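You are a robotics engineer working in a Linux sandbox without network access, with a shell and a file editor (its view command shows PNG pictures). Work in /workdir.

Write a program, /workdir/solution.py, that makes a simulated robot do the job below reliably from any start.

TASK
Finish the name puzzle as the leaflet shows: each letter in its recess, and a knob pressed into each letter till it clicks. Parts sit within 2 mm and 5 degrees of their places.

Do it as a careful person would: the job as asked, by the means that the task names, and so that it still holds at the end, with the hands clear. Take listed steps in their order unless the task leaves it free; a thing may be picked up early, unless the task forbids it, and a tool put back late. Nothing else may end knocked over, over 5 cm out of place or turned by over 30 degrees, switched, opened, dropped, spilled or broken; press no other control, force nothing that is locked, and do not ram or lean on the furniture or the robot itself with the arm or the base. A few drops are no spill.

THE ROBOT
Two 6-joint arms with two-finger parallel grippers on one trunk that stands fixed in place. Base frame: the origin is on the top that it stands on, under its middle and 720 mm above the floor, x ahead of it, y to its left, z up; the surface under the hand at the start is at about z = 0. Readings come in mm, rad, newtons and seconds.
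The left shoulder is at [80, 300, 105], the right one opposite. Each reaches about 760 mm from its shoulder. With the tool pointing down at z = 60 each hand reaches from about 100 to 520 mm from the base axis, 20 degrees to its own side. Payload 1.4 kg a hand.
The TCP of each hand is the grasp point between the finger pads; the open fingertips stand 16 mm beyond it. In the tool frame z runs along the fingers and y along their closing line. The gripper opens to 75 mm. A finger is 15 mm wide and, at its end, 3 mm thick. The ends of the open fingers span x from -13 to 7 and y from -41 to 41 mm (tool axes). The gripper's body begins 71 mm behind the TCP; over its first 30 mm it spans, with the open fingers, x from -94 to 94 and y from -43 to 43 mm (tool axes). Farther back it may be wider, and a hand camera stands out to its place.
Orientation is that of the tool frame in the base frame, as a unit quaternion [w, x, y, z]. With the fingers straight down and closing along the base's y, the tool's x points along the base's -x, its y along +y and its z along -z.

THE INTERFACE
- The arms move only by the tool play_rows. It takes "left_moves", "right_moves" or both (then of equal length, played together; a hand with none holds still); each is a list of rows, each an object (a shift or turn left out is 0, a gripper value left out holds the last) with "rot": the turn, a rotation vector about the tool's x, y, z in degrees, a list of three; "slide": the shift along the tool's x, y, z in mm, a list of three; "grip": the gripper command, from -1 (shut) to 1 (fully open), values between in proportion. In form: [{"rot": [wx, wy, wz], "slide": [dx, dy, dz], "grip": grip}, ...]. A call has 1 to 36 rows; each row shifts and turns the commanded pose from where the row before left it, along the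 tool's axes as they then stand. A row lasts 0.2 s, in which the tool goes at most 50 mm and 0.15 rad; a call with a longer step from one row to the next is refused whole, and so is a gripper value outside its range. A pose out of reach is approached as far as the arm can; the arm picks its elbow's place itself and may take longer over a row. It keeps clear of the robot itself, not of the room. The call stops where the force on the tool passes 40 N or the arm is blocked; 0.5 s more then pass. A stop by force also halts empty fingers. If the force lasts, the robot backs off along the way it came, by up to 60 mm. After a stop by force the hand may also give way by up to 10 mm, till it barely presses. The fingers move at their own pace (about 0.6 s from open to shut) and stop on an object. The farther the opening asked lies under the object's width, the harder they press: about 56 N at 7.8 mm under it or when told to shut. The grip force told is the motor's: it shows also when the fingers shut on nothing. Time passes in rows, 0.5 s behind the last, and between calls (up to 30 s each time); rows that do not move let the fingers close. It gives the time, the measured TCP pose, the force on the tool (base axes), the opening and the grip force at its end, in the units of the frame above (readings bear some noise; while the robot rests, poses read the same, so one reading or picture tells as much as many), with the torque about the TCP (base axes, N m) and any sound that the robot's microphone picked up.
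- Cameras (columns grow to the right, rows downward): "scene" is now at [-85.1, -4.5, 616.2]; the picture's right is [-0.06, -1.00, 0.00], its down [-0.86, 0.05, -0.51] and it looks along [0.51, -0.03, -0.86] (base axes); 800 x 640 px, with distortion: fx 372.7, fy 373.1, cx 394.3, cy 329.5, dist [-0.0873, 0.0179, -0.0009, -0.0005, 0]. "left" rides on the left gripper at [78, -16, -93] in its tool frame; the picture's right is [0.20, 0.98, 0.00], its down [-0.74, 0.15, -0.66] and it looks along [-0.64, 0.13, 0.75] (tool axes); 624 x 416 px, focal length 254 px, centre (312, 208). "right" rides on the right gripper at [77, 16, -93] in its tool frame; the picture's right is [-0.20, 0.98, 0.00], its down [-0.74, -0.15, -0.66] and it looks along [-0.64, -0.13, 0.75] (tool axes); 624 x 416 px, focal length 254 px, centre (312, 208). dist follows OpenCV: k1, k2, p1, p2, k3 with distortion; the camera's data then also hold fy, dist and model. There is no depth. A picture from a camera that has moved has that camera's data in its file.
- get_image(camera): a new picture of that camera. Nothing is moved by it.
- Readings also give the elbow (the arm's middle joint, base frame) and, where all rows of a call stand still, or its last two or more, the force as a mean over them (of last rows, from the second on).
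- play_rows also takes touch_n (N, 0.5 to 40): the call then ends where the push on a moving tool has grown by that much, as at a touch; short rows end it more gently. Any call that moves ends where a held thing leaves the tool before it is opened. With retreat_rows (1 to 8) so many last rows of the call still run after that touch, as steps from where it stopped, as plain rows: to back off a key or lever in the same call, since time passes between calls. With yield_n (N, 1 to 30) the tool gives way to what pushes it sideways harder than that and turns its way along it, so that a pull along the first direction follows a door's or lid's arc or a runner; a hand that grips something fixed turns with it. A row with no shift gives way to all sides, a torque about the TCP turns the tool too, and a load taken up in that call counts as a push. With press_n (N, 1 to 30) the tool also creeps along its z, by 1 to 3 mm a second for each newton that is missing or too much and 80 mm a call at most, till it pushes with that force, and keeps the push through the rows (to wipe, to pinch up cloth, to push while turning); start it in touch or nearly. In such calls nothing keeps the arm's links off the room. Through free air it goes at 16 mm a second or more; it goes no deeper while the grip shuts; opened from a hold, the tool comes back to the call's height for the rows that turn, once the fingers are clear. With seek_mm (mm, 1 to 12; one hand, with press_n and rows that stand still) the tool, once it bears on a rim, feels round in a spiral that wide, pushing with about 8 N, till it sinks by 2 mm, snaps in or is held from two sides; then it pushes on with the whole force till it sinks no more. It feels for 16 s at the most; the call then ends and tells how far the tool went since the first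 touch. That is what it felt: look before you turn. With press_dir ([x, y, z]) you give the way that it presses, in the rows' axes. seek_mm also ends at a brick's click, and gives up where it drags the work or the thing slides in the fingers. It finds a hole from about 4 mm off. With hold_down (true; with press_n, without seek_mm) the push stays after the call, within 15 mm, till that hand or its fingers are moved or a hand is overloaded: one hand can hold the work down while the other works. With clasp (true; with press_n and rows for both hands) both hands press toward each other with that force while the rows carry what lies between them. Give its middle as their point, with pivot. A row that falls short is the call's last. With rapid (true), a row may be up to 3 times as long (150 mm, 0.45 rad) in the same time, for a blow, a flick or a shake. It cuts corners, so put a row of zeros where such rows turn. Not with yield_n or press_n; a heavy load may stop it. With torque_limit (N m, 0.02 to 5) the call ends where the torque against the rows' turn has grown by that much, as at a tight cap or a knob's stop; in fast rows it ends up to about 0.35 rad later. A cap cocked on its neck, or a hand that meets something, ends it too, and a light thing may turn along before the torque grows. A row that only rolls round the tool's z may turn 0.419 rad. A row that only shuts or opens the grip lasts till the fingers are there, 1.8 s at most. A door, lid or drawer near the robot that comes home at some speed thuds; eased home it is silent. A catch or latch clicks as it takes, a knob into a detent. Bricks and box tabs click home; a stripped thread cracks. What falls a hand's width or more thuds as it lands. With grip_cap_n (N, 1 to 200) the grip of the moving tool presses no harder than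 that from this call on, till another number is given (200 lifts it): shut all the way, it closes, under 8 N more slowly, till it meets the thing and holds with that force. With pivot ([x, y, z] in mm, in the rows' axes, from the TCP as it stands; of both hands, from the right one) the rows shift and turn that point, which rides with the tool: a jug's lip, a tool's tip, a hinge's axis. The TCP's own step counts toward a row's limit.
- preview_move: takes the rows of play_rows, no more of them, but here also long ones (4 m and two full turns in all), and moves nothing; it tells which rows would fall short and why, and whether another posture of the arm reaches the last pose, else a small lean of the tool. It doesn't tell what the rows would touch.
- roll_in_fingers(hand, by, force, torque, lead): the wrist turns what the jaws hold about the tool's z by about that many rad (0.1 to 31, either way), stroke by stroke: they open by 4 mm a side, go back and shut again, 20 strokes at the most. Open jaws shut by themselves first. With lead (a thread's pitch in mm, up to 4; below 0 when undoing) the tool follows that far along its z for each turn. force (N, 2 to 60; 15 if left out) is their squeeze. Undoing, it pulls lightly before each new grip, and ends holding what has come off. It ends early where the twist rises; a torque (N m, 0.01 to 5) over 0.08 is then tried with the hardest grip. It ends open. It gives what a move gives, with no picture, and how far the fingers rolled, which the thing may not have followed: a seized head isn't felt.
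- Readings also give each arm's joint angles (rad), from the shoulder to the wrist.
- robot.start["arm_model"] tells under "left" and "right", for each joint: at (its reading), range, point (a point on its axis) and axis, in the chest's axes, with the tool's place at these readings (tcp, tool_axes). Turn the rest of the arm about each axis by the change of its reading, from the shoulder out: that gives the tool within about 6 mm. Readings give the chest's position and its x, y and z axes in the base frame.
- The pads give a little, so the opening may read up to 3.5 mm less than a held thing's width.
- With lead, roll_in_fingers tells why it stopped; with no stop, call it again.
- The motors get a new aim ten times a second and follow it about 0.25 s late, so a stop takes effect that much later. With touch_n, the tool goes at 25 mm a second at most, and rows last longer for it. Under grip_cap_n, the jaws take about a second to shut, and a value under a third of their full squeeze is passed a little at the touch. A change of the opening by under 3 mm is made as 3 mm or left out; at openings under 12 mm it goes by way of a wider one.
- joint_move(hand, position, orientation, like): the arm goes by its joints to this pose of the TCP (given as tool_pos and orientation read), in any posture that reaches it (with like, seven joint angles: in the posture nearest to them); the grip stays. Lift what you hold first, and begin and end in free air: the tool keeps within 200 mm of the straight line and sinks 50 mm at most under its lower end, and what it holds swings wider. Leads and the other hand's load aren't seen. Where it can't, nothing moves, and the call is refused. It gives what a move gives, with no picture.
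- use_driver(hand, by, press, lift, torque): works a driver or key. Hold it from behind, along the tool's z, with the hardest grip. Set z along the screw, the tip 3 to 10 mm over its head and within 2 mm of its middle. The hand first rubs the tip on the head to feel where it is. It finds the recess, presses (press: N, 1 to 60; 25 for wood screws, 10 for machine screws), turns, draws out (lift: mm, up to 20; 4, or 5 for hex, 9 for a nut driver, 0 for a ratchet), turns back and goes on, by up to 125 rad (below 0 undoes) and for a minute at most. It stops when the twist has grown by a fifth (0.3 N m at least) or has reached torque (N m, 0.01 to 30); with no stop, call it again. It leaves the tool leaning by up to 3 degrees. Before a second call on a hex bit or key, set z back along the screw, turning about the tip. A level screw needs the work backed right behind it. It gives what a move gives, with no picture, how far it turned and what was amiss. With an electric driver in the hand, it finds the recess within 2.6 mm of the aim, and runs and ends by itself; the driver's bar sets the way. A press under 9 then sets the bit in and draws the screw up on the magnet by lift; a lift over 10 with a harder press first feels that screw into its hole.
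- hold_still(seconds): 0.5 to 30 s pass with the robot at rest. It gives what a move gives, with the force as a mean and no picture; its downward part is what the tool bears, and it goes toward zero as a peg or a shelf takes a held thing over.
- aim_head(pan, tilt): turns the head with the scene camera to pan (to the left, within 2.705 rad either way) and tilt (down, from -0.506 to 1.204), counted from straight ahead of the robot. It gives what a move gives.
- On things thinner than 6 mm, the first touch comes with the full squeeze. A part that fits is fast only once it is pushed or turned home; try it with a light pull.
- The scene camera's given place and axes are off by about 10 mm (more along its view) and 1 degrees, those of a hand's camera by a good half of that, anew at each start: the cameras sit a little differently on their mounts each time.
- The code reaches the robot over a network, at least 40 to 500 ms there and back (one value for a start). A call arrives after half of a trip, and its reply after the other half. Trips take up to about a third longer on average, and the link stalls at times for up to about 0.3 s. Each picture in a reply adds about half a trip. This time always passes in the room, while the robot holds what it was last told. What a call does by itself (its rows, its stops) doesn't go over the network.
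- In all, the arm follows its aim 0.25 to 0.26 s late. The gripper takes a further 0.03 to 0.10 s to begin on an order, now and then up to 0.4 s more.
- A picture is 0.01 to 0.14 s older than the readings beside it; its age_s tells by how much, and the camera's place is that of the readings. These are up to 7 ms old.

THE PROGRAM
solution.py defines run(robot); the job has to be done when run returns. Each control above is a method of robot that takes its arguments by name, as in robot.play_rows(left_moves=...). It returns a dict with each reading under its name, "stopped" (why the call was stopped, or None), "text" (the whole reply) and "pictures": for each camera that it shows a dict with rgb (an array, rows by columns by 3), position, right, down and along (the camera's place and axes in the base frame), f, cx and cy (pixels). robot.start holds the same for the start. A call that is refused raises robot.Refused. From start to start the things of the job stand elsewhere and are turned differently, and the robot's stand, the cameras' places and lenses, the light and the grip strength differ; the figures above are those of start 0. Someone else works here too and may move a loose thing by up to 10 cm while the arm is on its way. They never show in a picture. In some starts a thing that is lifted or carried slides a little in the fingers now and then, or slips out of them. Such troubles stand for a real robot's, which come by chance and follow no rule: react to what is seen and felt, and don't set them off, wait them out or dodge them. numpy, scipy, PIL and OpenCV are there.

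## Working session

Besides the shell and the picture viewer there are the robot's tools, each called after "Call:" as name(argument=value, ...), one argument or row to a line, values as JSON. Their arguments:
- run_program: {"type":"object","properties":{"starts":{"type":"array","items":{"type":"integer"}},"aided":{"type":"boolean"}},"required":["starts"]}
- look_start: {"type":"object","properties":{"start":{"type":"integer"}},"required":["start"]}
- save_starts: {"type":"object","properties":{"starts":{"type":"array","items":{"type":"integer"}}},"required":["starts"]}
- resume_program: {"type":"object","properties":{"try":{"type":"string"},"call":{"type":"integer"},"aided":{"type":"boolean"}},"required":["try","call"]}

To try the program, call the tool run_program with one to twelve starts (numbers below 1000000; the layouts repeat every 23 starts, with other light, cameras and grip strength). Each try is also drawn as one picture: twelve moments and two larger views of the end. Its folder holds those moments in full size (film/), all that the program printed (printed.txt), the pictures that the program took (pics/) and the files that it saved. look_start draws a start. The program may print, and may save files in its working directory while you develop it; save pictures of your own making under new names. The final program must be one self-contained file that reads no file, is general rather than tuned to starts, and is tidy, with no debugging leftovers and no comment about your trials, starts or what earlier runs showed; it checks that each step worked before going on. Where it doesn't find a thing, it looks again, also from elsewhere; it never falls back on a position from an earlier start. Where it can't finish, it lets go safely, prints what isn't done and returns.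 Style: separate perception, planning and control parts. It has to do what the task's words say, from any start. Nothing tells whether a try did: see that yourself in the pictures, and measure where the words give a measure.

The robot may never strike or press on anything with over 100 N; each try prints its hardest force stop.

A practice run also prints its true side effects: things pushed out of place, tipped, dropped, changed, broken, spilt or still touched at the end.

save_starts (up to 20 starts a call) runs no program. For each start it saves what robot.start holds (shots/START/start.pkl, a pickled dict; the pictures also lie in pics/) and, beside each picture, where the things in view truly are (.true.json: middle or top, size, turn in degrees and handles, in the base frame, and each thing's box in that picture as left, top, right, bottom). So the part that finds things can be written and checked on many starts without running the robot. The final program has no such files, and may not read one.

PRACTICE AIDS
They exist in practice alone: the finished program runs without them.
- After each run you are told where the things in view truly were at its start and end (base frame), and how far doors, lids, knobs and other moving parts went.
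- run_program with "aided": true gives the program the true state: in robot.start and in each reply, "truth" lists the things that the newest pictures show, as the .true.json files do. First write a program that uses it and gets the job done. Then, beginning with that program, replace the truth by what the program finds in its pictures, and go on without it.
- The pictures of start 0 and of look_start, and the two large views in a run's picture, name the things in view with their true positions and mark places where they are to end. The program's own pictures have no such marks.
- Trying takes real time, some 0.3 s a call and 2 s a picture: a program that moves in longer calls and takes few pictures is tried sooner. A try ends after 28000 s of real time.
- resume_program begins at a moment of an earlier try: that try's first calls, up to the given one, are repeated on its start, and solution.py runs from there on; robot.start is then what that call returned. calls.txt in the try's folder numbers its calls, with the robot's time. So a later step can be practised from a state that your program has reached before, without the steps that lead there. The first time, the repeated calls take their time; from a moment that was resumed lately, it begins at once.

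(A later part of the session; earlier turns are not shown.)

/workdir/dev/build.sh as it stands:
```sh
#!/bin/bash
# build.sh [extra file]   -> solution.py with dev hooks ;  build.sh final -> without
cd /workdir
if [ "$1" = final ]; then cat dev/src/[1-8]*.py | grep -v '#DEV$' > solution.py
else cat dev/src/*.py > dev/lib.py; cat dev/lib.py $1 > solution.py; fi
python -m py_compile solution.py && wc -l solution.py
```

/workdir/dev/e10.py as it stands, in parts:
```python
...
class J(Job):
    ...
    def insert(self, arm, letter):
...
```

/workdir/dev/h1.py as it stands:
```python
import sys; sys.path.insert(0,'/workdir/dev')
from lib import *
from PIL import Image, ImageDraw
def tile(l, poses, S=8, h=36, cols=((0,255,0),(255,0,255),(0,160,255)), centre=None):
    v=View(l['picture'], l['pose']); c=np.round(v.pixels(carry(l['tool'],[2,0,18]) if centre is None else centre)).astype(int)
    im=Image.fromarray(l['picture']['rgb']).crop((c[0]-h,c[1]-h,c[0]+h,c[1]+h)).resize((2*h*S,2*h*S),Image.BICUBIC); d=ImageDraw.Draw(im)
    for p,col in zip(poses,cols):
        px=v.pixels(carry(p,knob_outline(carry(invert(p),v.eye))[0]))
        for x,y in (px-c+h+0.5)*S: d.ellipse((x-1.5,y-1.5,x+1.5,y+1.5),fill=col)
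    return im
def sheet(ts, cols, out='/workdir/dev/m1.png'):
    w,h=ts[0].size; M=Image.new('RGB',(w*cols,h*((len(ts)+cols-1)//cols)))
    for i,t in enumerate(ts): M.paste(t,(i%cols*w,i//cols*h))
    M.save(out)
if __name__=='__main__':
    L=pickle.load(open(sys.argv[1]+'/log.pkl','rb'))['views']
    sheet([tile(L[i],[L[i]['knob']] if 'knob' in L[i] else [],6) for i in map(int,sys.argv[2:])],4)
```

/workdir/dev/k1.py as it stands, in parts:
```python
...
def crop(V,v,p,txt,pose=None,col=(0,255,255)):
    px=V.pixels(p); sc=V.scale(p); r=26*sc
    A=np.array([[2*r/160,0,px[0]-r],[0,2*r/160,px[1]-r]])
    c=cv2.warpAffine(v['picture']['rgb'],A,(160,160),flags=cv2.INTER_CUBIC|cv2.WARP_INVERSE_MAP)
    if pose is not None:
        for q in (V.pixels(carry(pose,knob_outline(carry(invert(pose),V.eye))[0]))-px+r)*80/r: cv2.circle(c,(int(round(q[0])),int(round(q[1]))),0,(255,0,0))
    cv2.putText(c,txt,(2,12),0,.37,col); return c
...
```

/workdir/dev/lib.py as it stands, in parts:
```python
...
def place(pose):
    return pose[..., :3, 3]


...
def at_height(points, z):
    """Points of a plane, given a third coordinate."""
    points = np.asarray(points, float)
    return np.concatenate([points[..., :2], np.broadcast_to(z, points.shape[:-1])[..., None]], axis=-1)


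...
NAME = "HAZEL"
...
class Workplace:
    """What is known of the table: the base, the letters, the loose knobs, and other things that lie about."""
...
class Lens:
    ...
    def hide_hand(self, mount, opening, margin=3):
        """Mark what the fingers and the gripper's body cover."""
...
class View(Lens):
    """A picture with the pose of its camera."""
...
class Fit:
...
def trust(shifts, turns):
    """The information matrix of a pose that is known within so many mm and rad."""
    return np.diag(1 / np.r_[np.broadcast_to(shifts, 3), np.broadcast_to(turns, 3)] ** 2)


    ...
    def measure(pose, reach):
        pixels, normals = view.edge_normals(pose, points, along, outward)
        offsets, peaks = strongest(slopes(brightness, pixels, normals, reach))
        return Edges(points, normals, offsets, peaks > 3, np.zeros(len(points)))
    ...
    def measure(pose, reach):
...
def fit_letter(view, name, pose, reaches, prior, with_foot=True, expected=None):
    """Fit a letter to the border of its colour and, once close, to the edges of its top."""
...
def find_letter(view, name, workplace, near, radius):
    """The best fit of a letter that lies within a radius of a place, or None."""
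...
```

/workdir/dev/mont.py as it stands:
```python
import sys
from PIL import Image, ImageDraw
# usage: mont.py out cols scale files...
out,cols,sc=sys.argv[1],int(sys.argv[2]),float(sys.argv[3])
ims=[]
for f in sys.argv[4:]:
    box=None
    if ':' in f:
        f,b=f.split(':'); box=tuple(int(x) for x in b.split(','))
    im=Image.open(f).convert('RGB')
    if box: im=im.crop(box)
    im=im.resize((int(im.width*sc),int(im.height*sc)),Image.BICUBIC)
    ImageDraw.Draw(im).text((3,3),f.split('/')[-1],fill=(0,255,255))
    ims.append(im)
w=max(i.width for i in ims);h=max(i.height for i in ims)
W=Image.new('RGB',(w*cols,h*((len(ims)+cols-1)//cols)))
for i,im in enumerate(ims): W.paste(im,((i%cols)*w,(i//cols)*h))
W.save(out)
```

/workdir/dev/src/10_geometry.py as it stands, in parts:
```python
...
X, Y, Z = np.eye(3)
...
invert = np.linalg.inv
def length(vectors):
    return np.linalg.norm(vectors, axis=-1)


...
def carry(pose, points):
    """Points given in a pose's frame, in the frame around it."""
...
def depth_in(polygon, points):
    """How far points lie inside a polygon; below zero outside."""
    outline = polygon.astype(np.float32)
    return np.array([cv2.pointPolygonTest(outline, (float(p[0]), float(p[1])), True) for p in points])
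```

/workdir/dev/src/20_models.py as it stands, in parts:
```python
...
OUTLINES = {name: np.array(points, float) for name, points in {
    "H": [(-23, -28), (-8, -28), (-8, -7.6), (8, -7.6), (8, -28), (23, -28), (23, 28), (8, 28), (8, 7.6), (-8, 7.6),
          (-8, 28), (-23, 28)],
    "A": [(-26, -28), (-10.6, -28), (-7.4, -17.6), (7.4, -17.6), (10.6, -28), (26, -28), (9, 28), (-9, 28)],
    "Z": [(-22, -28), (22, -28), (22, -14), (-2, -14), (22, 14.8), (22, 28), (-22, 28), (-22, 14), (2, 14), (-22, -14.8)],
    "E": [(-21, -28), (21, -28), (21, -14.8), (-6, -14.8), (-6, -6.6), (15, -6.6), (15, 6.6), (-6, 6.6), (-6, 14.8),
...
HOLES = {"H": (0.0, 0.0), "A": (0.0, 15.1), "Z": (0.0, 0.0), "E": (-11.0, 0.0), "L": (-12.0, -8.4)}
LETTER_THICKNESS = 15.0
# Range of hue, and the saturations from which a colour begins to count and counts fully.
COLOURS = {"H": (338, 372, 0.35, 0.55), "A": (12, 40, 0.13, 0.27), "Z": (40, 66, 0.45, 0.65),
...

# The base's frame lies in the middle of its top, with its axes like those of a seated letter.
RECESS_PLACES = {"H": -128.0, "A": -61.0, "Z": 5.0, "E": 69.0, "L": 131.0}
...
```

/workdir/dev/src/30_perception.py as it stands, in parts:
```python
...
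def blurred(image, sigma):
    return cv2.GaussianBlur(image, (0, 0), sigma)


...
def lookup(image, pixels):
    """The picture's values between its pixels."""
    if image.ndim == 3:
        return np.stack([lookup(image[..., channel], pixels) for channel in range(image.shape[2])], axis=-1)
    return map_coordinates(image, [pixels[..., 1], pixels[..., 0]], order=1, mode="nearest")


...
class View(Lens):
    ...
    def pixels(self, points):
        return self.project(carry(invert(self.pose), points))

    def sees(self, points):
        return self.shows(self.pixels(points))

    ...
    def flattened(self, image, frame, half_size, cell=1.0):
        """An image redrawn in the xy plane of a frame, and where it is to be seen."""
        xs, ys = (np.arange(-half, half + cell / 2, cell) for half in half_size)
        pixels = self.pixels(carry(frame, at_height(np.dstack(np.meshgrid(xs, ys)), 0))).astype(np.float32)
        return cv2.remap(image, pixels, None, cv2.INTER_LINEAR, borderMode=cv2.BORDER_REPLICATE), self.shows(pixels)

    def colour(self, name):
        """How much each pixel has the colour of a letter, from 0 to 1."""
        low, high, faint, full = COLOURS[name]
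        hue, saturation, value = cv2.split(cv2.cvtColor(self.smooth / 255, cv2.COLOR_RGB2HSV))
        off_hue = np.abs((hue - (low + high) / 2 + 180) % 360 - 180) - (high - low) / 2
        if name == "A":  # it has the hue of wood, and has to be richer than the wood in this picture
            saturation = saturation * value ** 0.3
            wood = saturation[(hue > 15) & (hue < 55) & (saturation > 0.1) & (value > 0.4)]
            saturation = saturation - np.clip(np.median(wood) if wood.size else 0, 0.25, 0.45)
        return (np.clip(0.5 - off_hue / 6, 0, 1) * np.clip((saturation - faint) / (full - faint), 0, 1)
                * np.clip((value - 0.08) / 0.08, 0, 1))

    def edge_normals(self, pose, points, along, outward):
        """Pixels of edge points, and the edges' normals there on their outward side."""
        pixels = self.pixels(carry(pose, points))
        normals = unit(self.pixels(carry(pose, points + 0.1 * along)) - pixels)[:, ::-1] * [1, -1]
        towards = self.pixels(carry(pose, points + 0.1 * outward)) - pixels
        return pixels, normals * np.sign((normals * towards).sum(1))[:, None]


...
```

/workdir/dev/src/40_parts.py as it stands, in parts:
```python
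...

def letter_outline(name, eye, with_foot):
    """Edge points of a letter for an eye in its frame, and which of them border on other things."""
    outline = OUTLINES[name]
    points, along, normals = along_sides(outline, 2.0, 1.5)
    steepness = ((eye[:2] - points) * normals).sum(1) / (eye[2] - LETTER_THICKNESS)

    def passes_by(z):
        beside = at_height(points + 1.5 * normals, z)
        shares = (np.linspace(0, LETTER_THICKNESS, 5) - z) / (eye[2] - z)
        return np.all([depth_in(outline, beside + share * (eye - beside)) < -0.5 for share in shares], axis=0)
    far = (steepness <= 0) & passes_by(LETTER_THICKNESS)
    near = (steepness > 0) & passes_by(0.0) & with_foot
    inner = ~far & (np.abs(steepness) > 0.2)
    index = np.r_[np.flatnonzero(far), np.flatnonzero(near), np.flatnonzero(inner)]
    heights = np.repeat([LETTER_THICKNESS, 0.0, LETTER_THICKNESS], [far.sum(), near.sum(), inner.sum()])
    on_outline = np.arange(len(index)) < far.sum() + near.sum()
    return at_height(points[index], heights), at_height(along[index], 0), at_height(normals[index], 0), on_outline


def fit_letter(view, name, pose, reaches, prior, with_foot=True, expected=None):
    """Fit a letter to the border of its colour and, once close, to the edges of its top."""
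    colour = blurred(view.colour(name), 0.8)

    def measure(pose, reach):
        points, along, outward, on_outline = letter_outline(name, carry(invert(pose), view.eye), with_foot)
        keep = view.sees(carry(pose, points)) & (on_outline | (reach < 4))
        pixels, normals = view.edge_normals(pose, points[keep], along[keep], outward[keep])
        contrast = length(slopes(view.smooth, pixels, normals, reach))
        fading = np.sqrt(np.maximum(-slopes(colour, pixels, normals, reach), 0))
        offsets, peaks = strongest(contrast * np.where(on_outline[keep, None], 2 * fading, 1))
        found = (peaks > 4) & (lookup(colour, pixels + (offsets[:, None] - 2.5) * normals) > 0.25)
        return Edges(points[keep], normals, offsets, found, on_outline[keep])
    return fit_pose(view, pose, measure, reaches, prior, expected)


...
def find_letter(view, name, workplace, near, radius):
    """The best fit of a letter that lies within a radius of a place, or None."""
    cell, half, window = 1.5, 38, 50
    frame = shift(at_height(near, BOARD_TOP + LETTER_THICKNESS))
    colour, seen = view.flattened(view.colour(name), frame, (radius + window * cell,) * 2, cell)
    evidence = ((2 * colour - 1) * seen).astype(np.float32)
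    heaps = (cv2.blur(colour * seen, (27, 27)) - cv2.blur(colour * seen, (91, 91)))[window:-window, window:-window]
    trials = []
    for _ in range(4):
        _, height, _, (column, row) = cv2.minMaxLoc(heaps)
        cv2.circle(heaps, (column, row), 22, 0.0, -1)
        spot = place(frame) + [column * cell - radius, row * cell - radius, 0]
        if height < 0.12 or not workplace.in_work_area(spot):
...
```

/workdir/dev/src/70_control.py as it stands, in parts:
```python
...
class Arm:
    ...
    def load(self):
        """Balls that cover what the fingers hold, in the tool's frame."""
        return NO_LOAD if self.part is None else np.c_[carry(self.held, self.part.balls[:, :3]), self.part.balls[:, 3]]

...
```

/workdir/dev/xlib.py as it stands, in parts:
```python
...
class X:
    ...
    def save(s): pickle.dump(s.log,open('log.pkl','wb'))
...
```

View /workdir/dev/m1.png

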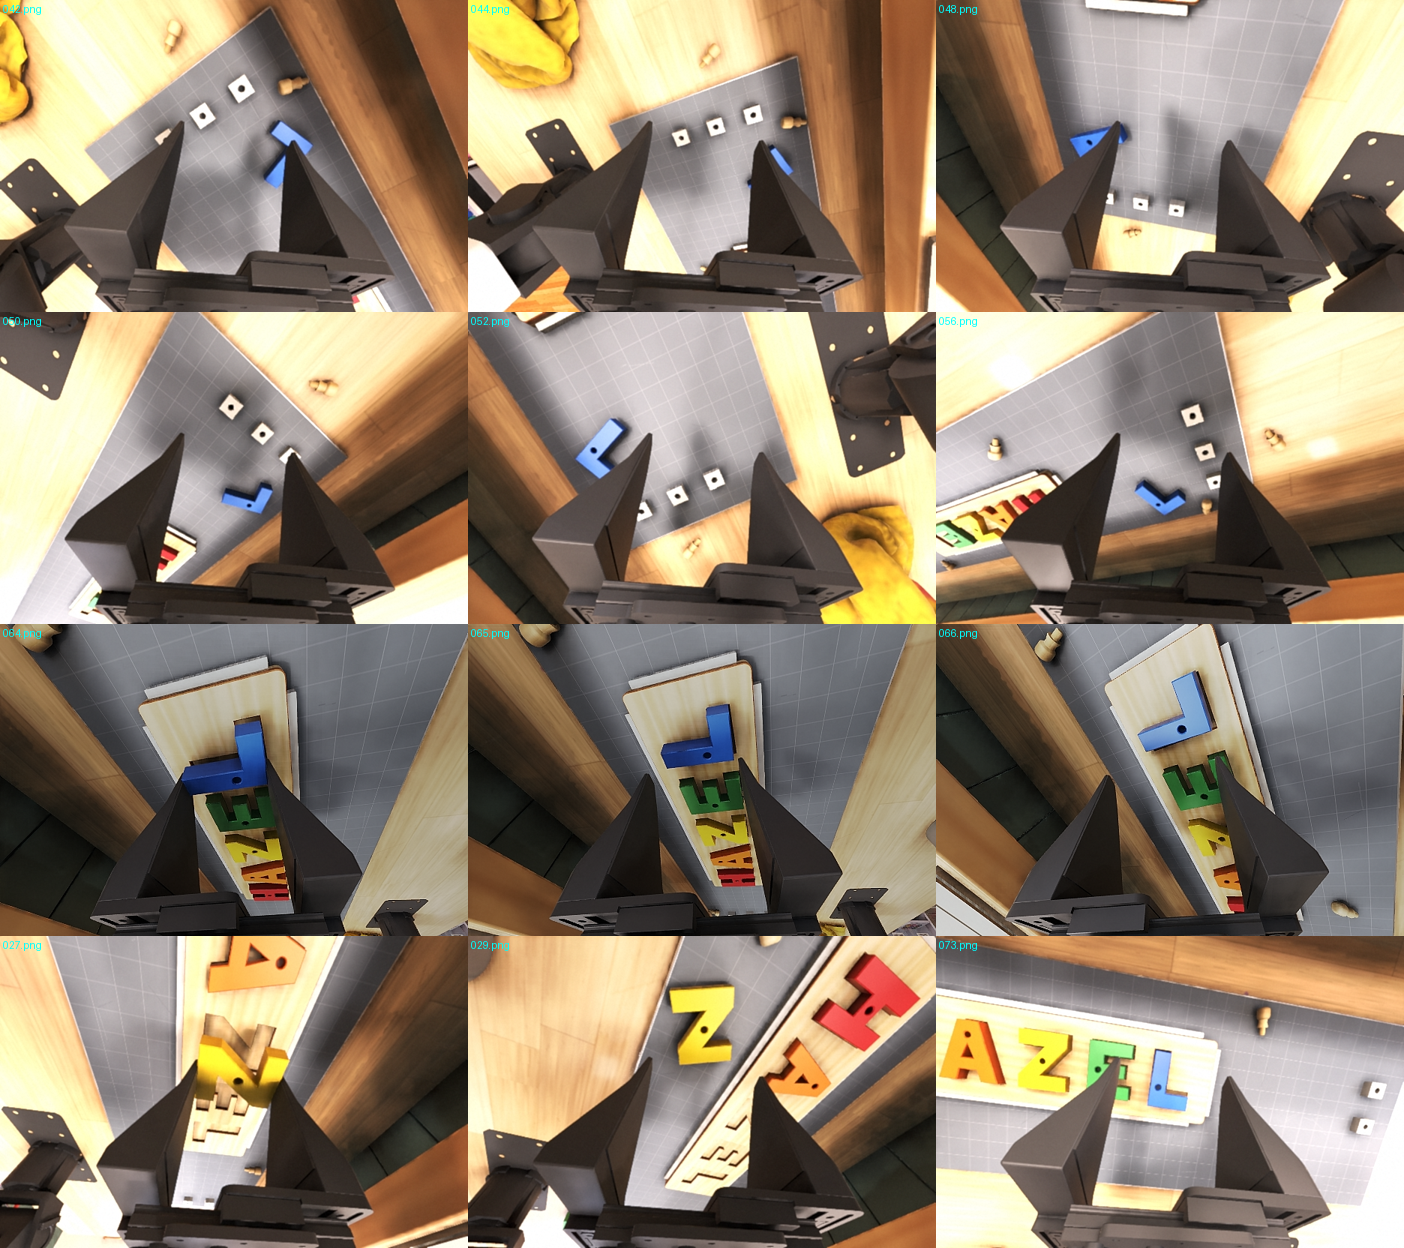

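```bash
cd /workdir/runs/021_start0/v; python /workdir/dev/mont.py /workdir/dev/m1.png 3 0.75 041.png 043.png 047.png 049.png 051.png 055.png 063.png 070.png 071.png 026.png 028.png 072.png
```

```text
(no output)
```

View /workdir/dev/m1.png

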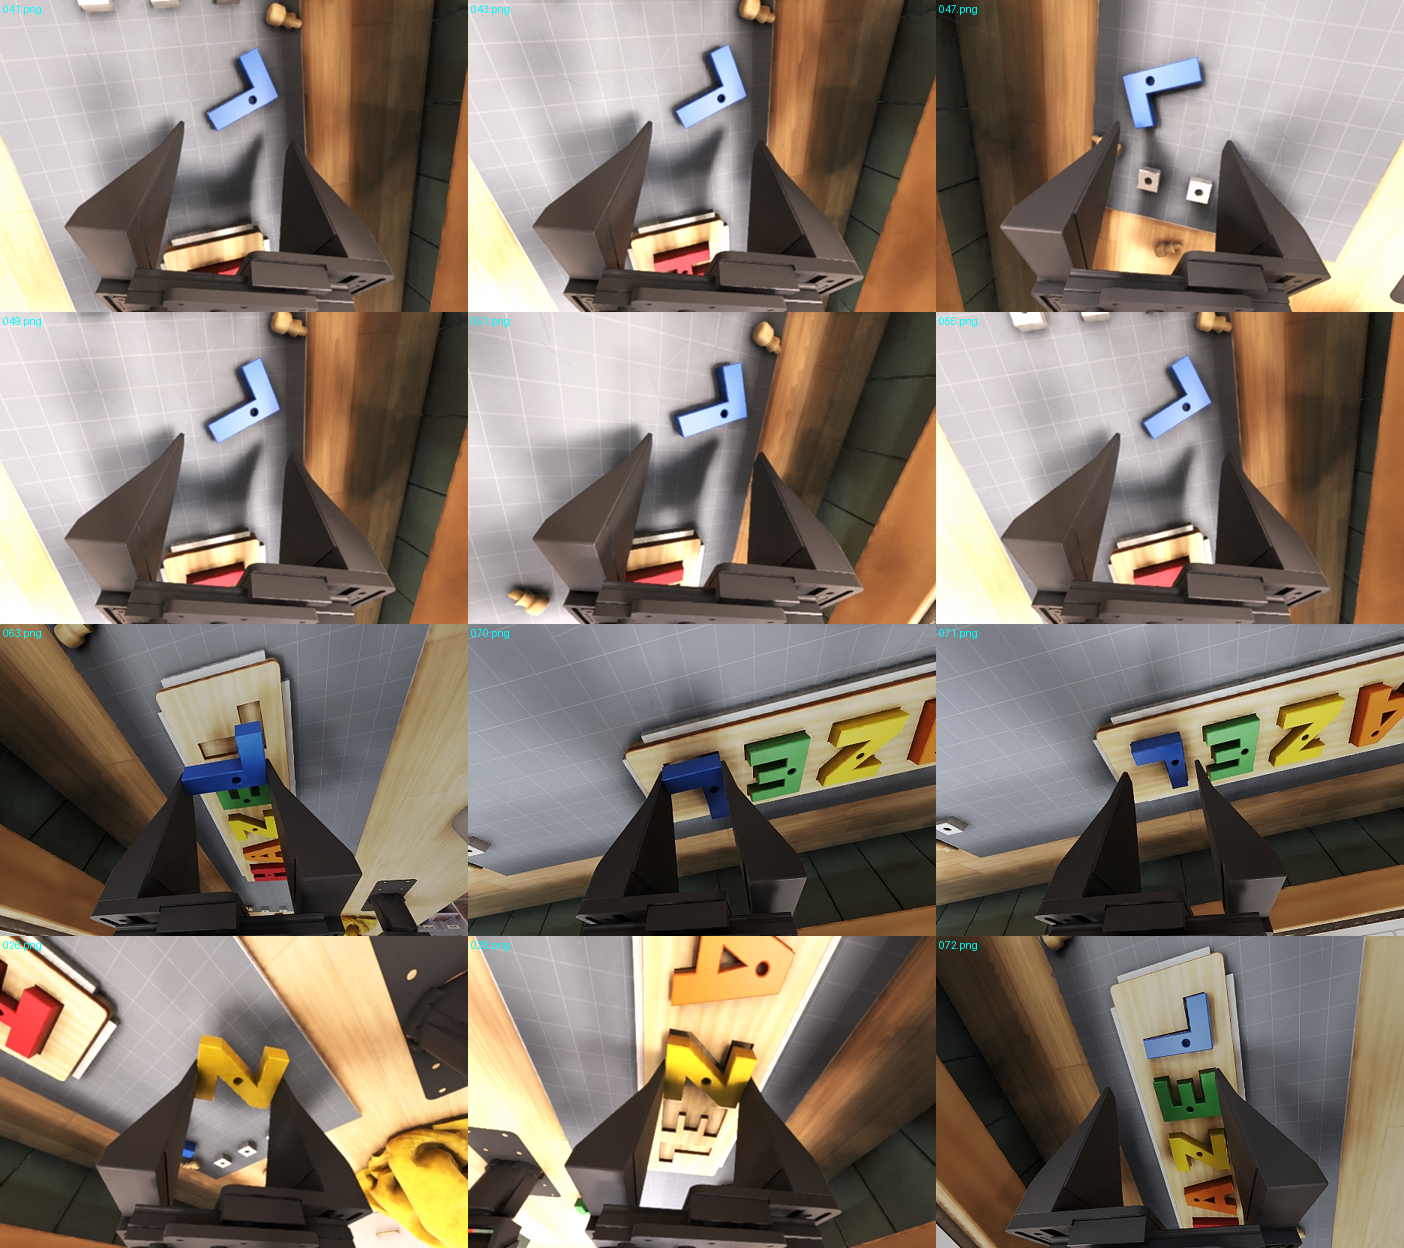

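```bash
cd /workdir; for d in runs/011_* runs/010_* runs/021_*; do echo $d $(ls -l --time-style=full-iso $d | awk '{print $7}' | cut -c1-8 | sort | sed -n '2p;$p') $(tail -1 $d/calls.txt | cut -c1-60); done; ls runs/021_start0 | head -50 | tr '\n' ' '; grep -n "^\[97\]" runs/021_start0/trace.txt | cut -c1-130; grep "^\[65\]" runs/021_start0/trace.txt | cut -c1-130; nproc; df -h /workdir | tail -1
```

```text
runs/011_start11 00:00:00 12:35:33 65 202.0 s get_image
runs/011_start14 00:00:00 12:35:36 71 221.0 s get_image
runs/011_start15 00:00:00 12:35:40 70 205.1 s get_image
runs/011_start19 00:00:00 12:35:45 66 215.4 s get_image
runs/011_start21 00:00:00 12:35:48 67 242.9 s get_image
runs/011_start3 00:00:00 12:27:44 68 188.6 s get_image
runs/011_start6 00:00:00 12:27:40 69 211.4 s get_image
runs/011_start9 00:00:00 12:35:30 41 130.3 s play_rows
runs/010_start0 00:00:00 10:34:25 66 186.0 s get_image
runs/010_start12 00:00:00 10:34:29 67 213.8 s get_image
runs/021_start0 00:00:00 21:27:32 985 1550.0 s play_rows
calls.txt ck141.pkl ck181.pkl ck221.pkl ck262.pkl ck305.pkl ck312.pkl ck320.pkl ck325.pkl ck330.pkl ck339.pkl ck344.pkl ck374.pkl ck434.pkl ck490.pkl ck499.pkl ck626.pkl ck65.pkl ck661.pkl ck745.pkl ck759.pkl ck844.pkl ck881.pkl ck978.pkl film film.png log.pkl pics printed.txt solution.py trace.txt v 762:[97]       again 0.76 48 0.83
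763:[97]    hover [-0.36 -2.6   2.61  0.5   0.98  0.  ]
764:[97]       lower 0.00 [  3.7   -1.86 -24.03] [0.65 0.28 0.2 ]
765:[97]       lower 1.92 [  0.82  -2.51 -24.71] [0.64 0.55 0.79]
766:[97]       lower 5.53 [ -0.88  -0.68 -25.33] [0.43 0.95 0.86]
767:[97]       lower 6.73 [ -1.58   0.16 -23.53] [0.43 0.96 0.75]
768:[97]       lower 8.94 [ -2.27   1.43 -22.74] [-0.23  0.71  0.65]
769:[97]       lower 8.76 [ -1.58   0.27 -19.98] [-0.1   0.3   0.51]
770:[97]       lower 9.21 [ -0.45   0.24 -17.43] [-0.07  0.19 -0.1 ]
771:[97]    touch 12.43 5.00
772:[97] SETBACK something is in the way of the fingers
773:[97] checkpoint 759
774:[97] ===== do_knob Z 1224.40
[65]       held 0.83 79 [-0.31  0.03  0.53 -0.08 -0.05 -0.09]
[65]       held 0.83 79 [-0.37  0.03  0.62 -0.14 -0.08 -0.15]
[65]    base [ 0.  0.  0.  0.  0. -0.] 0.00 0
[65]       lower 0.00 [ 0.15 -0.91 -8.73] [-0.05 -0.14  0.14]
[65]       lower 0.39 [ 0.08 -0.71 -8.66] [-0.06  0.02  0.07]
[65]       lower 1.31 [-0.21 -0.26 -8.77] [-0.06  0.02 -0.06]
[65]       lower 0.92 [-0.13 -0.21 -7.37] [-0.1   0.06 -0.06]
[65]       lower 0.91 [-0.2  -0.37 -6.36] [-0.1   0.06 -0.05]
[65]       lower 0 [ 0.94  0.56 -4.09] [-0.03 -0.    0.02]
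[65]       lower 0 [ 0.06  0.87 -3.51] [-0.04  0.   -0.15]
[65]       lower 0 [ 0.11  0.73 -2.57] [ 0.1  -0.11 -0.17]
[65]       lower 0.27 [-0.62  0.63 -2.07] [-0.03 -0.01 -0.2 ]
[65]       lower 0.51 [-0.71  0.82 -1.79] [-0.03 -0.01  0.05]
[65]       lower 0.68 [-0.44  0.32 -1.78] [-0.03 -0.01  0.2 ]
[65]       lower 1.47 [-0.2   0.15 -1.68] [-0.02 -0.01  0.21]
[65]       lower 2.41 [-0.08  0.05 -1.78] [-0.02 -0.01  0.22]
[65]       lower 3.20 [-0.07 -0.05 -1.68] [-0.02 -0.01  0.23]
[65]       lower 4.04 [-0.07 -0.06 -1.68] [-0.02 -0.01  0.23]
[65]       lower 4.87 [-0.13  0.18 -1.68] [ 0.07 -0.09  0.12]
[65]       lower 5.62 [-0.18  0.17 -1.59] [-0.06 -0.06  0.11]
[65]       lower 6.41 [-0.14  0.2  -1.59] [ 0.03 -0.14  0.12]
[65]       lower 7.11 [-0.51  0.58 -1.49] [-0.11  0.05 -0.01]
[65]       lower 7.65 [-0.22  0.2  -1.5 ] [-0.11 -0.03  0.05]
[65]       lower 8.40 [-0.11 -0.   -1.49] [-0.11 -0.04 -0.01]
[65]       lower 9.05 [-0.02  0.   -1.4 ] [-0.12 -0.04 -0.01]
[65]    left 0.40
2
/dev/vda        252G  2.8G   79G   4% /
```

```bash
cd /workdir; ls dev; ls runs/*/log.pkl | while read f; do python - "$f" <<'E'
import pickle,sys
try:
    L=pickle.load(open(sys.argv[1],'rb')); print(sys.argv[1], len(L['views']) if isinstance(L,dict) else len(L), sum('letter' in l for l in (L['views'] if isinstance(L,dict) else [])), list(L['views'][-1].keys()) if isinstance(L,dict) and L['views'] else '')
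except Exception as e: print(sys.argv[1], e)
E
done
```

```text
a1.py
a2.out
a2.py
b1.py
b2.py
basefits.pkl
basefits2.pkl
build.sh
c1.py
c2.py
c3.py
c4.py
d1.py
dump.py
e1.py
e10.py
e2.py
e3.py
e4.py
e5.py
e6.py
e7.py
e8.py
e9.py
f1.py
g1.py
g2.py
g3.py
h1.py
h2.py
h3.py
k0.py
k1.py
k2.py
k3.py
k4.py
k5.py
k6.py
k7.py
k8.py
kin.py
lay.py
lib.py
lst.py
m1.png
m2.png
m3.png
mont.py
p1.py
p2.py
p3.py
q1.py
r1.py
r2.py
r3.py
s1.py
s2.py
s3.py
s4.py
shelves.pkl
src
src_bak1
t1.py
vis0.py
xlib.py
runs/005_start11/log.pkl 38 0 
runs/006_start11/log.pkl 42 0 
runs/007_start24/log.pkl 22 0 
runs/008_start24/log.pkl 62 0 
runs/010_start0/log.pkl 28 0 ['hand', 'picture', 'pose', 'opening', 'mount', 'tool', 'time']
runs/010_start12/log.pkl 26 0 ['hand', 'picture', 'pose', 'opening', 'mount', 'tool', 'time']
runs/011_start11/log.pkl 26 0 ['hand', 'picture', 'pose', 'opening', 'mount', 'tool', 'time']
runs/011_start14/log.pkl 27 0 ['hand', 'picture', 'pose', 'opening', 'mount', 'tool', 'time']
runs/011_start15/log.pkl 28 0 ['hand', 'picture', 'pose', 'opening', 'mount', 'tool', 'time']
runs/011_start19/log.pkl 27 0 ['hand', 'picture', 'pose', 'opening', 'mount', 'tool', 'time']
runs/011_start21/log.pkl 26 0 ['hand', 'picture', 'pose', 'opening', 'mount', 'tool', 'time']
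runs/011_start3/log.pkl 27 0 ['hand', 'picture', 'pose', 'opening', 'mount', 'tool', 'time']
runs/011_start6/log.pkl 27 0 ['hand', 'picture', 'pose', 'opening', 'mount', 'tool', 'time']
runs/011_start9/log.pkl 15 0 ['hand', 'picture', 'pose', 'opening', 'mount', 'tool', 'time']
runs/012_start10/log.pkl 25 0 ['hand', 'picture', 'pose', 'opening', 'mount', 'tool', 'time']
runs/016_start0/log.pkl 22 0 ['hand', 'picture', 'pose', 'opening', 'mount', 'tool', 'time']
runs/017_start0/log.pkl 30 0 ['hand', 'picture', 'pose', 'opening', 'mount', 'tool', 'time', 'knob']
runs/018_start0/log.pkl 13 2 ['hand', 'picture', 'pose', 'opening', 'mount', 'tool', 'time']
runs/019_start0/log.pkl 8 0 ['hand', 'picture', 'pose', 'opening', 'mount', 'tool', 'time']
runs/020_start0/log.pkl 5 2 ['hand', 'picture', 'pose', 'opening', 'mount', 'tool', 'time']
runs/021_start0/log.pkl 117 40 ['hand', 'picture', 'pose', 'opening', 'mount', 'tool', 'time']
```

```bash
cd /workdir/dev; cat > c5.py <<'E'
# letter poses per run (before they're moved), and pixel samples of their tops and of the surroundings
import sys; sys.path.insert(0,'/workdir/dev')
from lib import *
import lib, glob
lib.trace=lambda *a:None
runs={'010_start0':99,'010_start12':99,'011_start11':99,'011_start14':99,'011_start15':99,'011_start19':99,'011_start21':99,'011_start3':99,'011_start6':99,'012_start10':99,'021_start0':12}
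def mkview(l):
    v=View(l['picture'],l['pose'])
    if l['hand']: v.hide_hand(l['mount'],l['opening'],3)
    return v
if __name__=='__main__':
  out={}
  for r,n in runs.items():
    G=pickle.load(open(f'/workdir/runs/{r}/log.pkl','rb')); W=Workplace(G['base']); V=[(i,mkview(l)) for i,l in enumerate(G['views'][:n]) if l['hand']]
    poses={}
    for name in NAME:
        fits=[find_letter(v,name,W,at_height(v.eye,0),240) for i,v in V[-14:]]
        fits=[f for f in fits if f]
        if fits: f=max(fits,key=lambda f:f.count*f.support); poses[name]=f.pose
    out[r]=poses; print(r,len(V),{k:place(p).round() for k,p in poses.items()},flush=True)
  pickle.dump(out,open('letterposes.pkl','wb'))
E
time python c5.py
```

```text
010_start0 27 {'H': array([ 247., -318.,   10.]), 'A': array([ 204., -224.,    8.]), 'Z': array([205., 217.,   4.]), 'E': array([ 164., -397.,    9.]), 'L': array([337., 256.,   8.])}
010_start12 25 {'H': array([155.,  86.,   9.]), 'A': array([ 167., -122.,    2.]), 'Z': array([193., 437.,  13.]), 'E': array([147.,  -8.,   6.]), 'L': array([333., 528.,   7.])}
011_start11 25 {'H': array([ 320., -354.,    7.]), 'A': array([ 177., -250.,   11.]), 'Z': array([225., 166.,   4.]), 'E': array([ 139., -331.,    8.]), 'L': array([341., 221.,   6.])}
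011_start14 26 {'H': array([ 302., -170.,    9.]), 'A': array([ 138., -143.,    9.]), 'Z': array([130., 235.,   5.]), 'E': array([ 213., -264.,   11.]), 'L': array([324., 349.,   6.])}
011_start15 27 {'H': array([ 205., -487.,    9.]), 'A': array([ 174., -247.,    4.]), 'Z': array([304., 383.,   4.]), 'E': array([ 334., -374.,   13.]), 'L': array([343., 196.,   6.])}
011_start19 26 {'H': array([ 246., -478.,    5.]), 'A': array([ 164., -280.,    8.]), 'Z': array([124., 118.,   4.]), 'E': array([ 148., -396.,   12.]), 'L': array([356., 259.,   7.])}
011_start21 25 {'H': array([349., -74.,   6.]), 'A': array([144.,  -6.,   3.]), 'Z': array([144., 480.,  10.]), 'E': array([ 331., -157.,    5.]), 'L': array([368., 397.,   5.])}
011_start3 26 {'H': array([ 349., -132.,    4.]), 'A': array([ 204., -269.,    5.]), 'Z': array([150., 573.,  13.]), 'E': array([ 196., -169.,    8.]), 'L': array([339., 477.,   6.])}
011_start6 26 {'H': array([ 152., -122.,    8.]), 'A': array([ 168., -252.,    7.]), 'Z': array([143., 592.,   4.]), 'E': array([ 368., -225.,    9.]), 'L': array([344., 465.,   6.])}
012_start10 24 {'H': array([305., 183.,  16.]), 'A': array([ 157., -120.,    3.]), 'E': array([ 188., -265.,    2.]), 'L': array([326., 271.,   5.])}
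021_start0 10 {'H': array([ 248., -321.,    6.]), 'A': array([ 206., -225.,    6.]), 'Z': array([214., 207.,   6.]), 'E': array([ 166., -398.,    6.]), 'L': array([341., 254.,   7.])}
real	1m16.405s
user	1m14.313s
sys	0m2.043s
```

```bash
cd /workdir/dev; cat > c6.py <<'E'
from c5 import *
import matplotlib; matplotlib.use('Agg'); import matplotlib.pyplot as plt
P=pickle.load(open('letterposes.pkl','rb'))
grid=np.array([(x,y) for x in np.arange(-26,27,2.) for y in np.arange(-28,29,2.)])
inner={n:grid[(depth_in(OUTLINES[n],grid)>4.5)&(length(grid-HOLES[n])>7)&~((n=='A')&(np.abs(grid[:,0])<8)&(np.abs(grid[:,1]+1)<12))] for n in NAME}
rows={n:[] for n in NAME}; board=[]; wood=[]
R=dict(runs); R['021_start0']=57
for r,n in R.items():
    G=pickle.load(open(f'/workdir/runs/{r}/log.pkl','rb')); W=Workplace(G['base'])
    for i,l in enumerate(G['views'][:n]):
        if not l['hand']: continue
        v=mkview(l)
        for name,pose in P[r].items():
            if r=='021_start0' and i>11 and name!='L': continue
            pts=carry(pose,at_height(inner[name],15))
            if v.sees(pts).mean()>0.95 and length(v.eye-place(pose))<330 and carry(invert(v.pose),pts)[:,2].min()>20:
                rows[name].append(np.median(lookup(v.smooth,v.pixels(pts)),axis=0))
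        for lst,cells in ((board,[(u,w,-12) for u in range(-340,341,60) for w in (-120,-80,75)]),(wood,[(u,w,-18) for u in range(-340,341,90) for w in (-170,)]+[(u,w,0) for u in range(-160,161,40) for w in (-38,38)])):
            pts=carry(W.base,cells); ok=v.sees(pts)&(length(pts-v.eye)<300)&(carry(invert(v.pose),pts)[:,2]>20)
            for p in P[r].values(): ok&=length(pts-place(p))>55
            lst+=list(lookup(blurred(v.rgb,1.5),v.pixels(pts[ok])))
pickle.dump((rows,board,wood),open('colours.pkl','wb'))
hsv=lambda a:cv2.cvtColor(np.float32(a)[None]/255,cv2.COLOR_RGB2HSV)[0]
fig,ax=plt.subplots(1,3,figsize=(18,7))
for a,g in zip(ax,(0,0.5,1)):
    for lst,c in [(board,'gray'),(wood,'tan')]+list(zip([rows[n] for n in NAME],('r','orangered','y','g','b'))):
        h=hsv(lst); a.scatter((h[:,0]+40)%360-40,h[:,1]*h[:,2]**g,s=6 if c in('gray','tan') else 14,c=c,marker='x' if c=='orangered' else 'o')
    a.set_title(f'sat*val^{g}'); a.grid()
plt.tight_layout(); plt.savefig('m1.png',dpi=85)
E
python c6.py
```

```text
Traceback (most recent call last):
  File "/workdir/dev/c6.py", line 2, in <module>
    import matplotlib; matplotlib.use('Agg'); import matplotlib.pyplot as plt
    ^^^^^^^^^^^^^^^^^
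ModuleNotFoundError: No module named 'matplotlib'
```

```bash
cd /workdir/dev; python - <<'E'
s=open('c6.py').read().replace("import matplotlib; matplotlib.use('Agg'); import matplotlib.pyplot as plt\n","")
s=s[:s.index("hsv=lambda")]
open('c6.py','w').write(s)
open('c7.py','w').write('''
import pickle,numpy as np,cv2
from PIL import Image,ImageDraw
rows,board,wood=pickle.load(open('colours.pkl','rb'))
hsv=lambda a:cv2.cvtColor(np.float32(a)[None]/255,cv2.COLOR_RGB2HSV)[0]
im=Image.new('RGB',(1500,640),'white'); d=ImageDraw.Draw(im)
for k,g in enumerate((0,0.5)):
    X=lambda h:k*750+30+(h+40)*2.3; Y=lambda s:610-s*600
    for h in range(-40,261,20): d.line((X(h),0,X(h),610),fill=(230,230,230)); d.text((X(h)-5,615),str(h),fill='black')
    for s in np.arange(0,1,0.1): d.line((X(-40),Y(s),X(260),Y(s)),fill=(230,230,230)); d.text((k*750+2,Y(s)-5),f'{s:.1f}',fill='black')
    for lst,c in [(board,'gray'),(wood,'tan')]+list(zip([rows[n] for n in 'HAZEL'],('red','magenta','olive','green','blue'))):
        for h,s,v in hsv(lst):
            x,y=X(min((h+40)%360-40,265)),Y(s*v**g); r=1 if c in('gray','tan') else 2; d.ellipse((x-r,y-r,x+r,y+r),fill=c)
im.save('m1.png')
''')
E
python c6.py && python c7.py
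```

```text
(no output)
```

View /workdir/dev/m1.png

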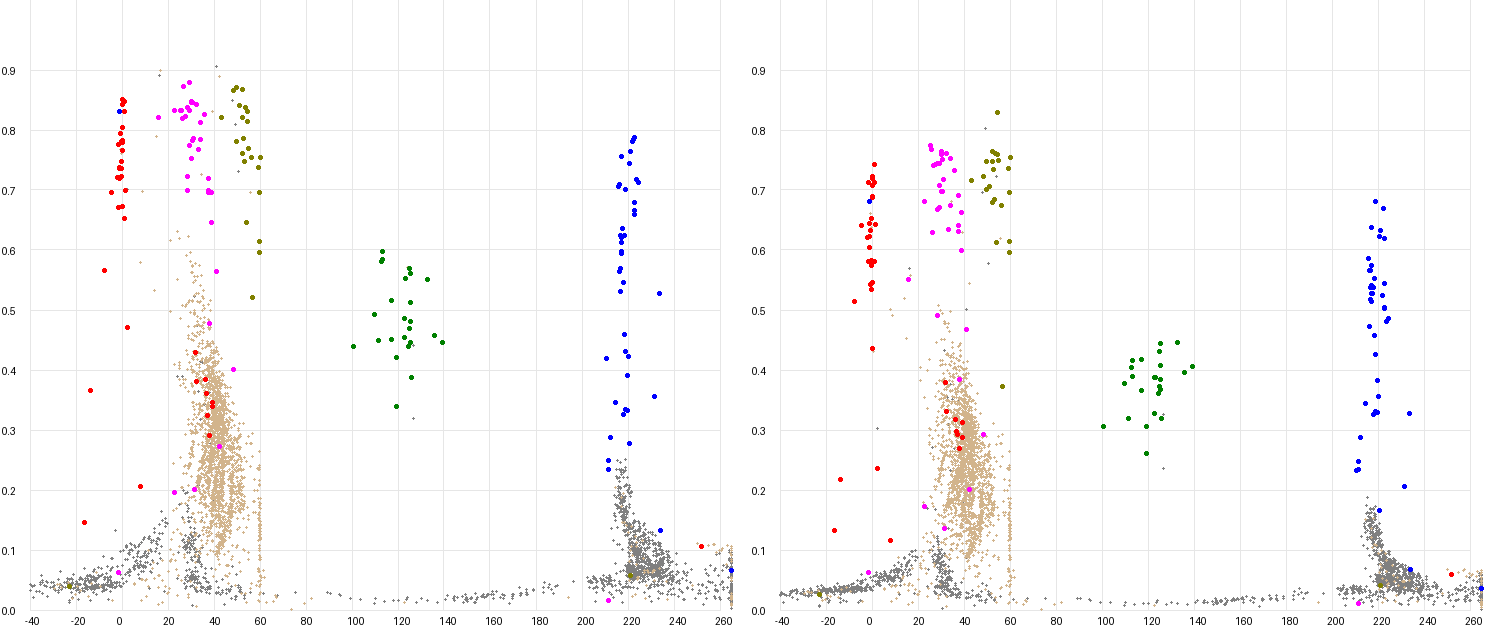

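```bash
cd /workdir/dev; cat > ov.py <<'E'
import sys; sys.path.insert(0,'/workdir/dev')
from lib import *
import lib
lib.trace=lambda *a:None
from PIL import Image, ImageDraw
from h1 import sheet
def load(r):
    import glob
    return pickle.load(open(glob.glob(f'/workdir/runs/{r}*/log.pkl')[0],'rb'))
def mkview(l,m=3):
    v=View(l['picture'],l['pose'])
    if l['hand']: v.hide_hand(l['mount'],l['opening'],m)
    return v
LAST={}
_fp=lib.fit_pose
def fp(view,pose,measure,reaches,prior,expected=None):
    f=_fp(view,pose,measure,reaches,prior,expected); LAST['e']=measure(f.pose,2); LAST['pose']=f.pose; return f
lib.fit_pose=fp
def draw(v,centre,h=70,S=3.4,text='',img=None,edges=True):
    c=np.round(v.pixels(centre)).astype(int)
    im=Image.fromarray(np.uint8(v.rgb if img is None else np.dstack([img*255]*3))).crop((c[0]-h,c[1]-h,c[0]+h,c[1]+h)).resize((int(2*h*S),)*2,Image.BICUBIC); d=ImageDraw.Draw(im)
    if edges:
        e=LAST['e']; px=v.pixels(carry(LAST['pose'],e.points))
        for (x,y),f,o in zip((px-c+h+0.5)*S,e.found,e.offsets): d.ellipse((x-1.5,y-1.5,x+1.5,y+1.5),fill=(0,255,255) if not f else (0,255,0) if abs(o)<0.9 else (255,0,255))
    d.text((3,3),text,fill=(255,255,255),stroke_width=1,stroke_fill=(0,0,0))
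    return im
E
cat > c8.py <<'E'
from ov import *
G=load('021'); ts=[]
for i in (13,15,26,27,28,39):
    l=G['views'][i]; v=mkview(l)
    name,pose=l.get('letter') or (G['views'][i-1]['letter'][0], l['tool']@invert(G['views'][i-1]['tool'])@G['views'][i-1]['letter'][1])
    f=fit_letter(v,name,pose,(3,2,2),trust(1,0.02)); ts.append(draw(v,place(pose),text=f'{i} {f.support:.2f} {f.count}'))
sheet(ts,3)
E
python c8.py
```

```text
(no output)
```

View /workdir/dev/m1.png

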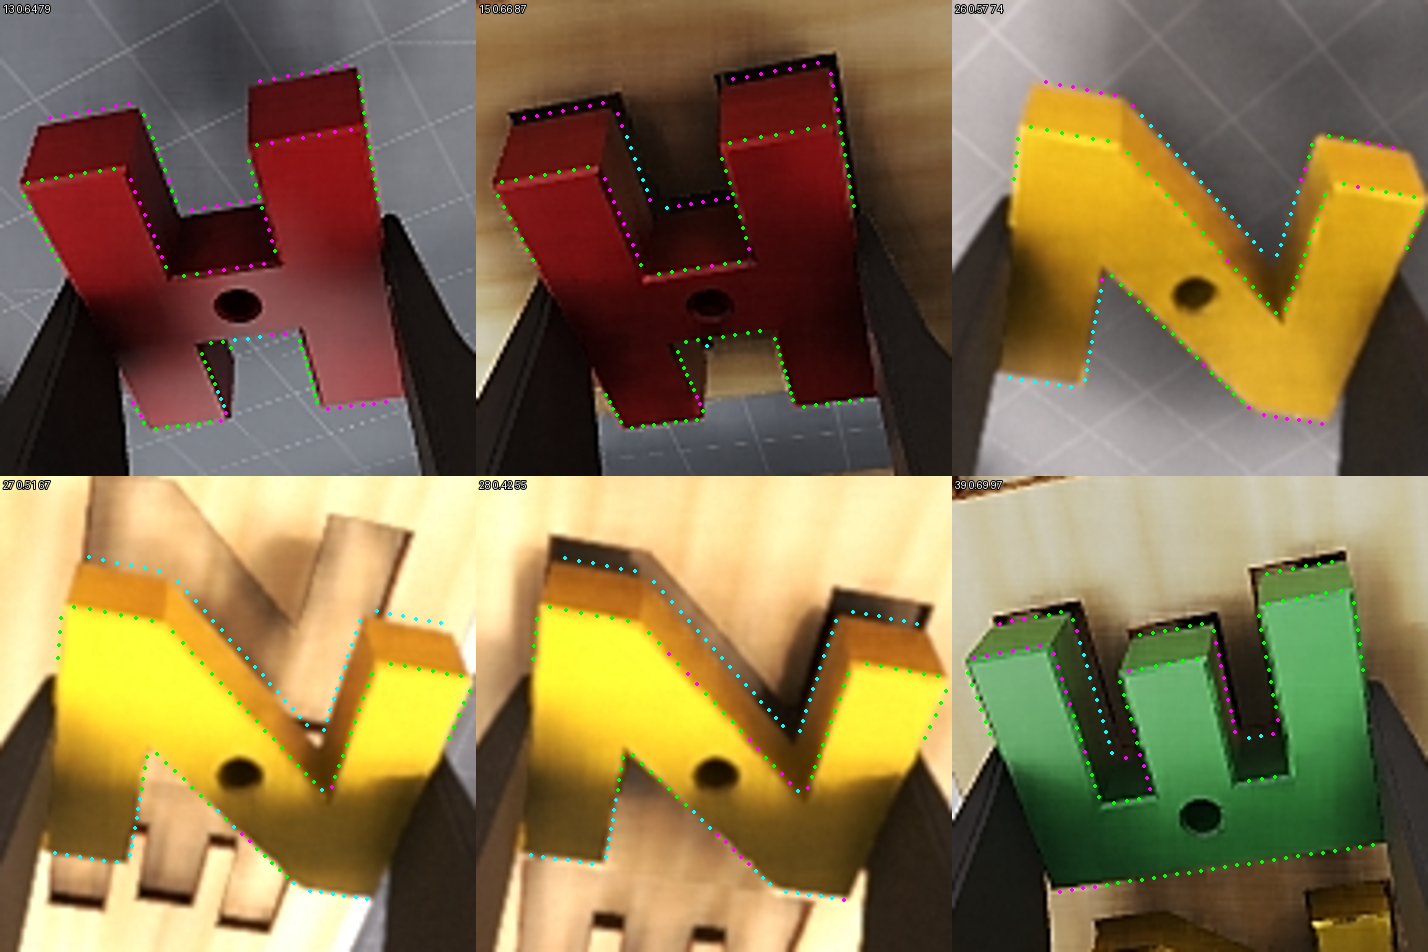

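```bash
cd /workdir/dev; cp -r src src_bak2; python - <<'E'
import re
p='src/20_models.py'; s=open(p).read()
a=s.index("# Range of hue, and the saturations"); b=s.index("# The base's frame lies")
s=s[:a]+'''LETTER_BEVEL = 1.0
# Range of hue; and how rich the wood or the board can be in that hue, at the least and at the most.
COLOURS = {"H": (338, 372, 0.14, 0.3), "A": (12, 42, 0.25, 0.5), "Z": (42, 66, 0.25, 0.5),
           "E": (85, 165, 0.06, 0.1), "L": (203, 240, 0.07, 0.2)}

'''+s[b:]
open(p,'w').write(s)
p='src/30_perception.py'; s=open(p).read()
a=s.index("    def colour(self, name):"); b=s.index("    def edge_normals")
s=s[:a]+'''    def colour(self, name, hue_slack=0.0):
        """How much richer in a letter's hue each pixel is than the background; glare and shade change that little."""
        low, high, least, most = COLOURS[name]
        hue, saturation, value = cv2.split(cv2.cvtColor(self.smooth / 255, cv2.COLOR_RGB2HSV))
        off_hue = np.abs((hue - (low + high) / 2 + 180) % 360 - 180) - (high - low) / 2
        richness = saturation * np.sqrt(value)
        background = richness[(off_hue < 12) & (richness < most) & (value > 0.3)]
        level = max(np.percentile(background, 70) if background.size > 3000 else 0, least)
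        return np.clip(0.5 + (hue_slack - off_hue) / 6, 0, 1) * np.clip((richness - level - 0.03) / (0.6 * level + 0.12), 0, 1)

'''+s[b:]
open(p,'w').write(s)
p='src/40_parts.py'; s=open(p).read()
s=s.replace("blurred(view.colour(name), 0.8)","blurred(view.colour(name, 14), 0.8)").replace("* normals) > 0.25)","* normals) > 0.15)")
s=s.replace("view.flattened(view.colour(name), frame","view.flattened(np.minimum(2 * view.colour(name), 1), frame")
s=s.replace("""    heights = np.repeat([LETTER_THICKNESS, 0.0, LETTER_THICKNESS], [far.sum(), near.sum(), inner.sum()])
""","""    heights = np.repeat([LETTER_THICKNESS - PAR[0], PAR[1], LETTER_THICKNESS - PAR[2]], [far.sum(), near.sum(), inner.sum()])
    points = points.copy(); ins = np.repeat(PAR[3:6], [far.sum(), near.sum(), inner.sum()]); points, along, normals, index = points[index] - ins[:, None] * normals[index], along[index], normals[index], np.arange(len(index))
""").replace("def letter_outline","PAR = np.zeros(6)\ndef letter_outline")
open(p,'w').write(s)
E
./build.sh; cat > c9.py <<'E'
from ov import *
G=load('021'); S=[]
for i,l in enumerate(G['views'][:73]):
    if 'letter' in l: S.append((mkview(l),)+l['letter'])
for r in ('018',):
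  for l in load(r)['views']:
    if 'letter' in l: S.append((mkview(l),)+l['letter'])
for v,n,p in S: c=v.colour(n,14); v.colour=lambda n,s,c=c:c
print(len(S))
def score(par):
    lib.PAR[:]=par; t=0;s=[]
    for v,n,p in S:
        f=fit_letter(v,n,p,(3,2,2),trust(2,0.04)); e=LAST['e']; t+=(e.found*np.exp(-(e.offsets/0.6)**2/2)).mean(); s.append(f.support)
    return t/len(S),np.mean(s),np.min(s)
par=np.zeros(6); best=score(par); print(best)
for step in (0.6,0.3,0.15):
  for rep in range(2):
    for k in range(6):
        for sg in (1,-1):
            while True:
                q=par.copy(); q[k]+=sg*step; sc=score(q)
                if sc[0]>best[0]+1e-3: par,best=q,sc
                else: break
    print(par,best,flush=True)
E
time python c9.py
```

```text
2411 solution.py
32
(np.float64(0.6820090545156365), np.float64(0.8239577714949609), np.float64(0.6384615384615384))
[1.8 0.  1.8 0.  0.  0. ] (np.float64(0.7820374322652934), np.float64(0.8711850946136708), np.float64(0.7012987012987013))
[1.8 0.  1.8 0.  0.  0. ] (np.float64(0.7820374322652934), np.float64(0.8711850946136708), np.float64(0.7012987012987013))
[1.8 0.  1.8 0.  0.  0. ] (np.float64(0.7820374322652934), np.float64(0.8711850946136708), np.float64(0.7012987012987013))
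[1.8 0.  1.8 0.  0.  0. ] (np.float64(0.7820374322652934), np.float64(0.8711850946136708), np.float64(0.7012987012987013))
[1.8 0.  1.8 0.  0.  0. ] (np.float64(0.7820374322652934), np.float64(0.8711850946136708), np.float64(0.7012987012987013))
[1.8 0.  1.8 0.  0.  0. ] (np.float64(0.7820374322652934), np.float64(0.8711850946136708), np.float64(0.7012987012987013))
real	0m35.196s
user	0m34.919s
sys	0m0.253s
```

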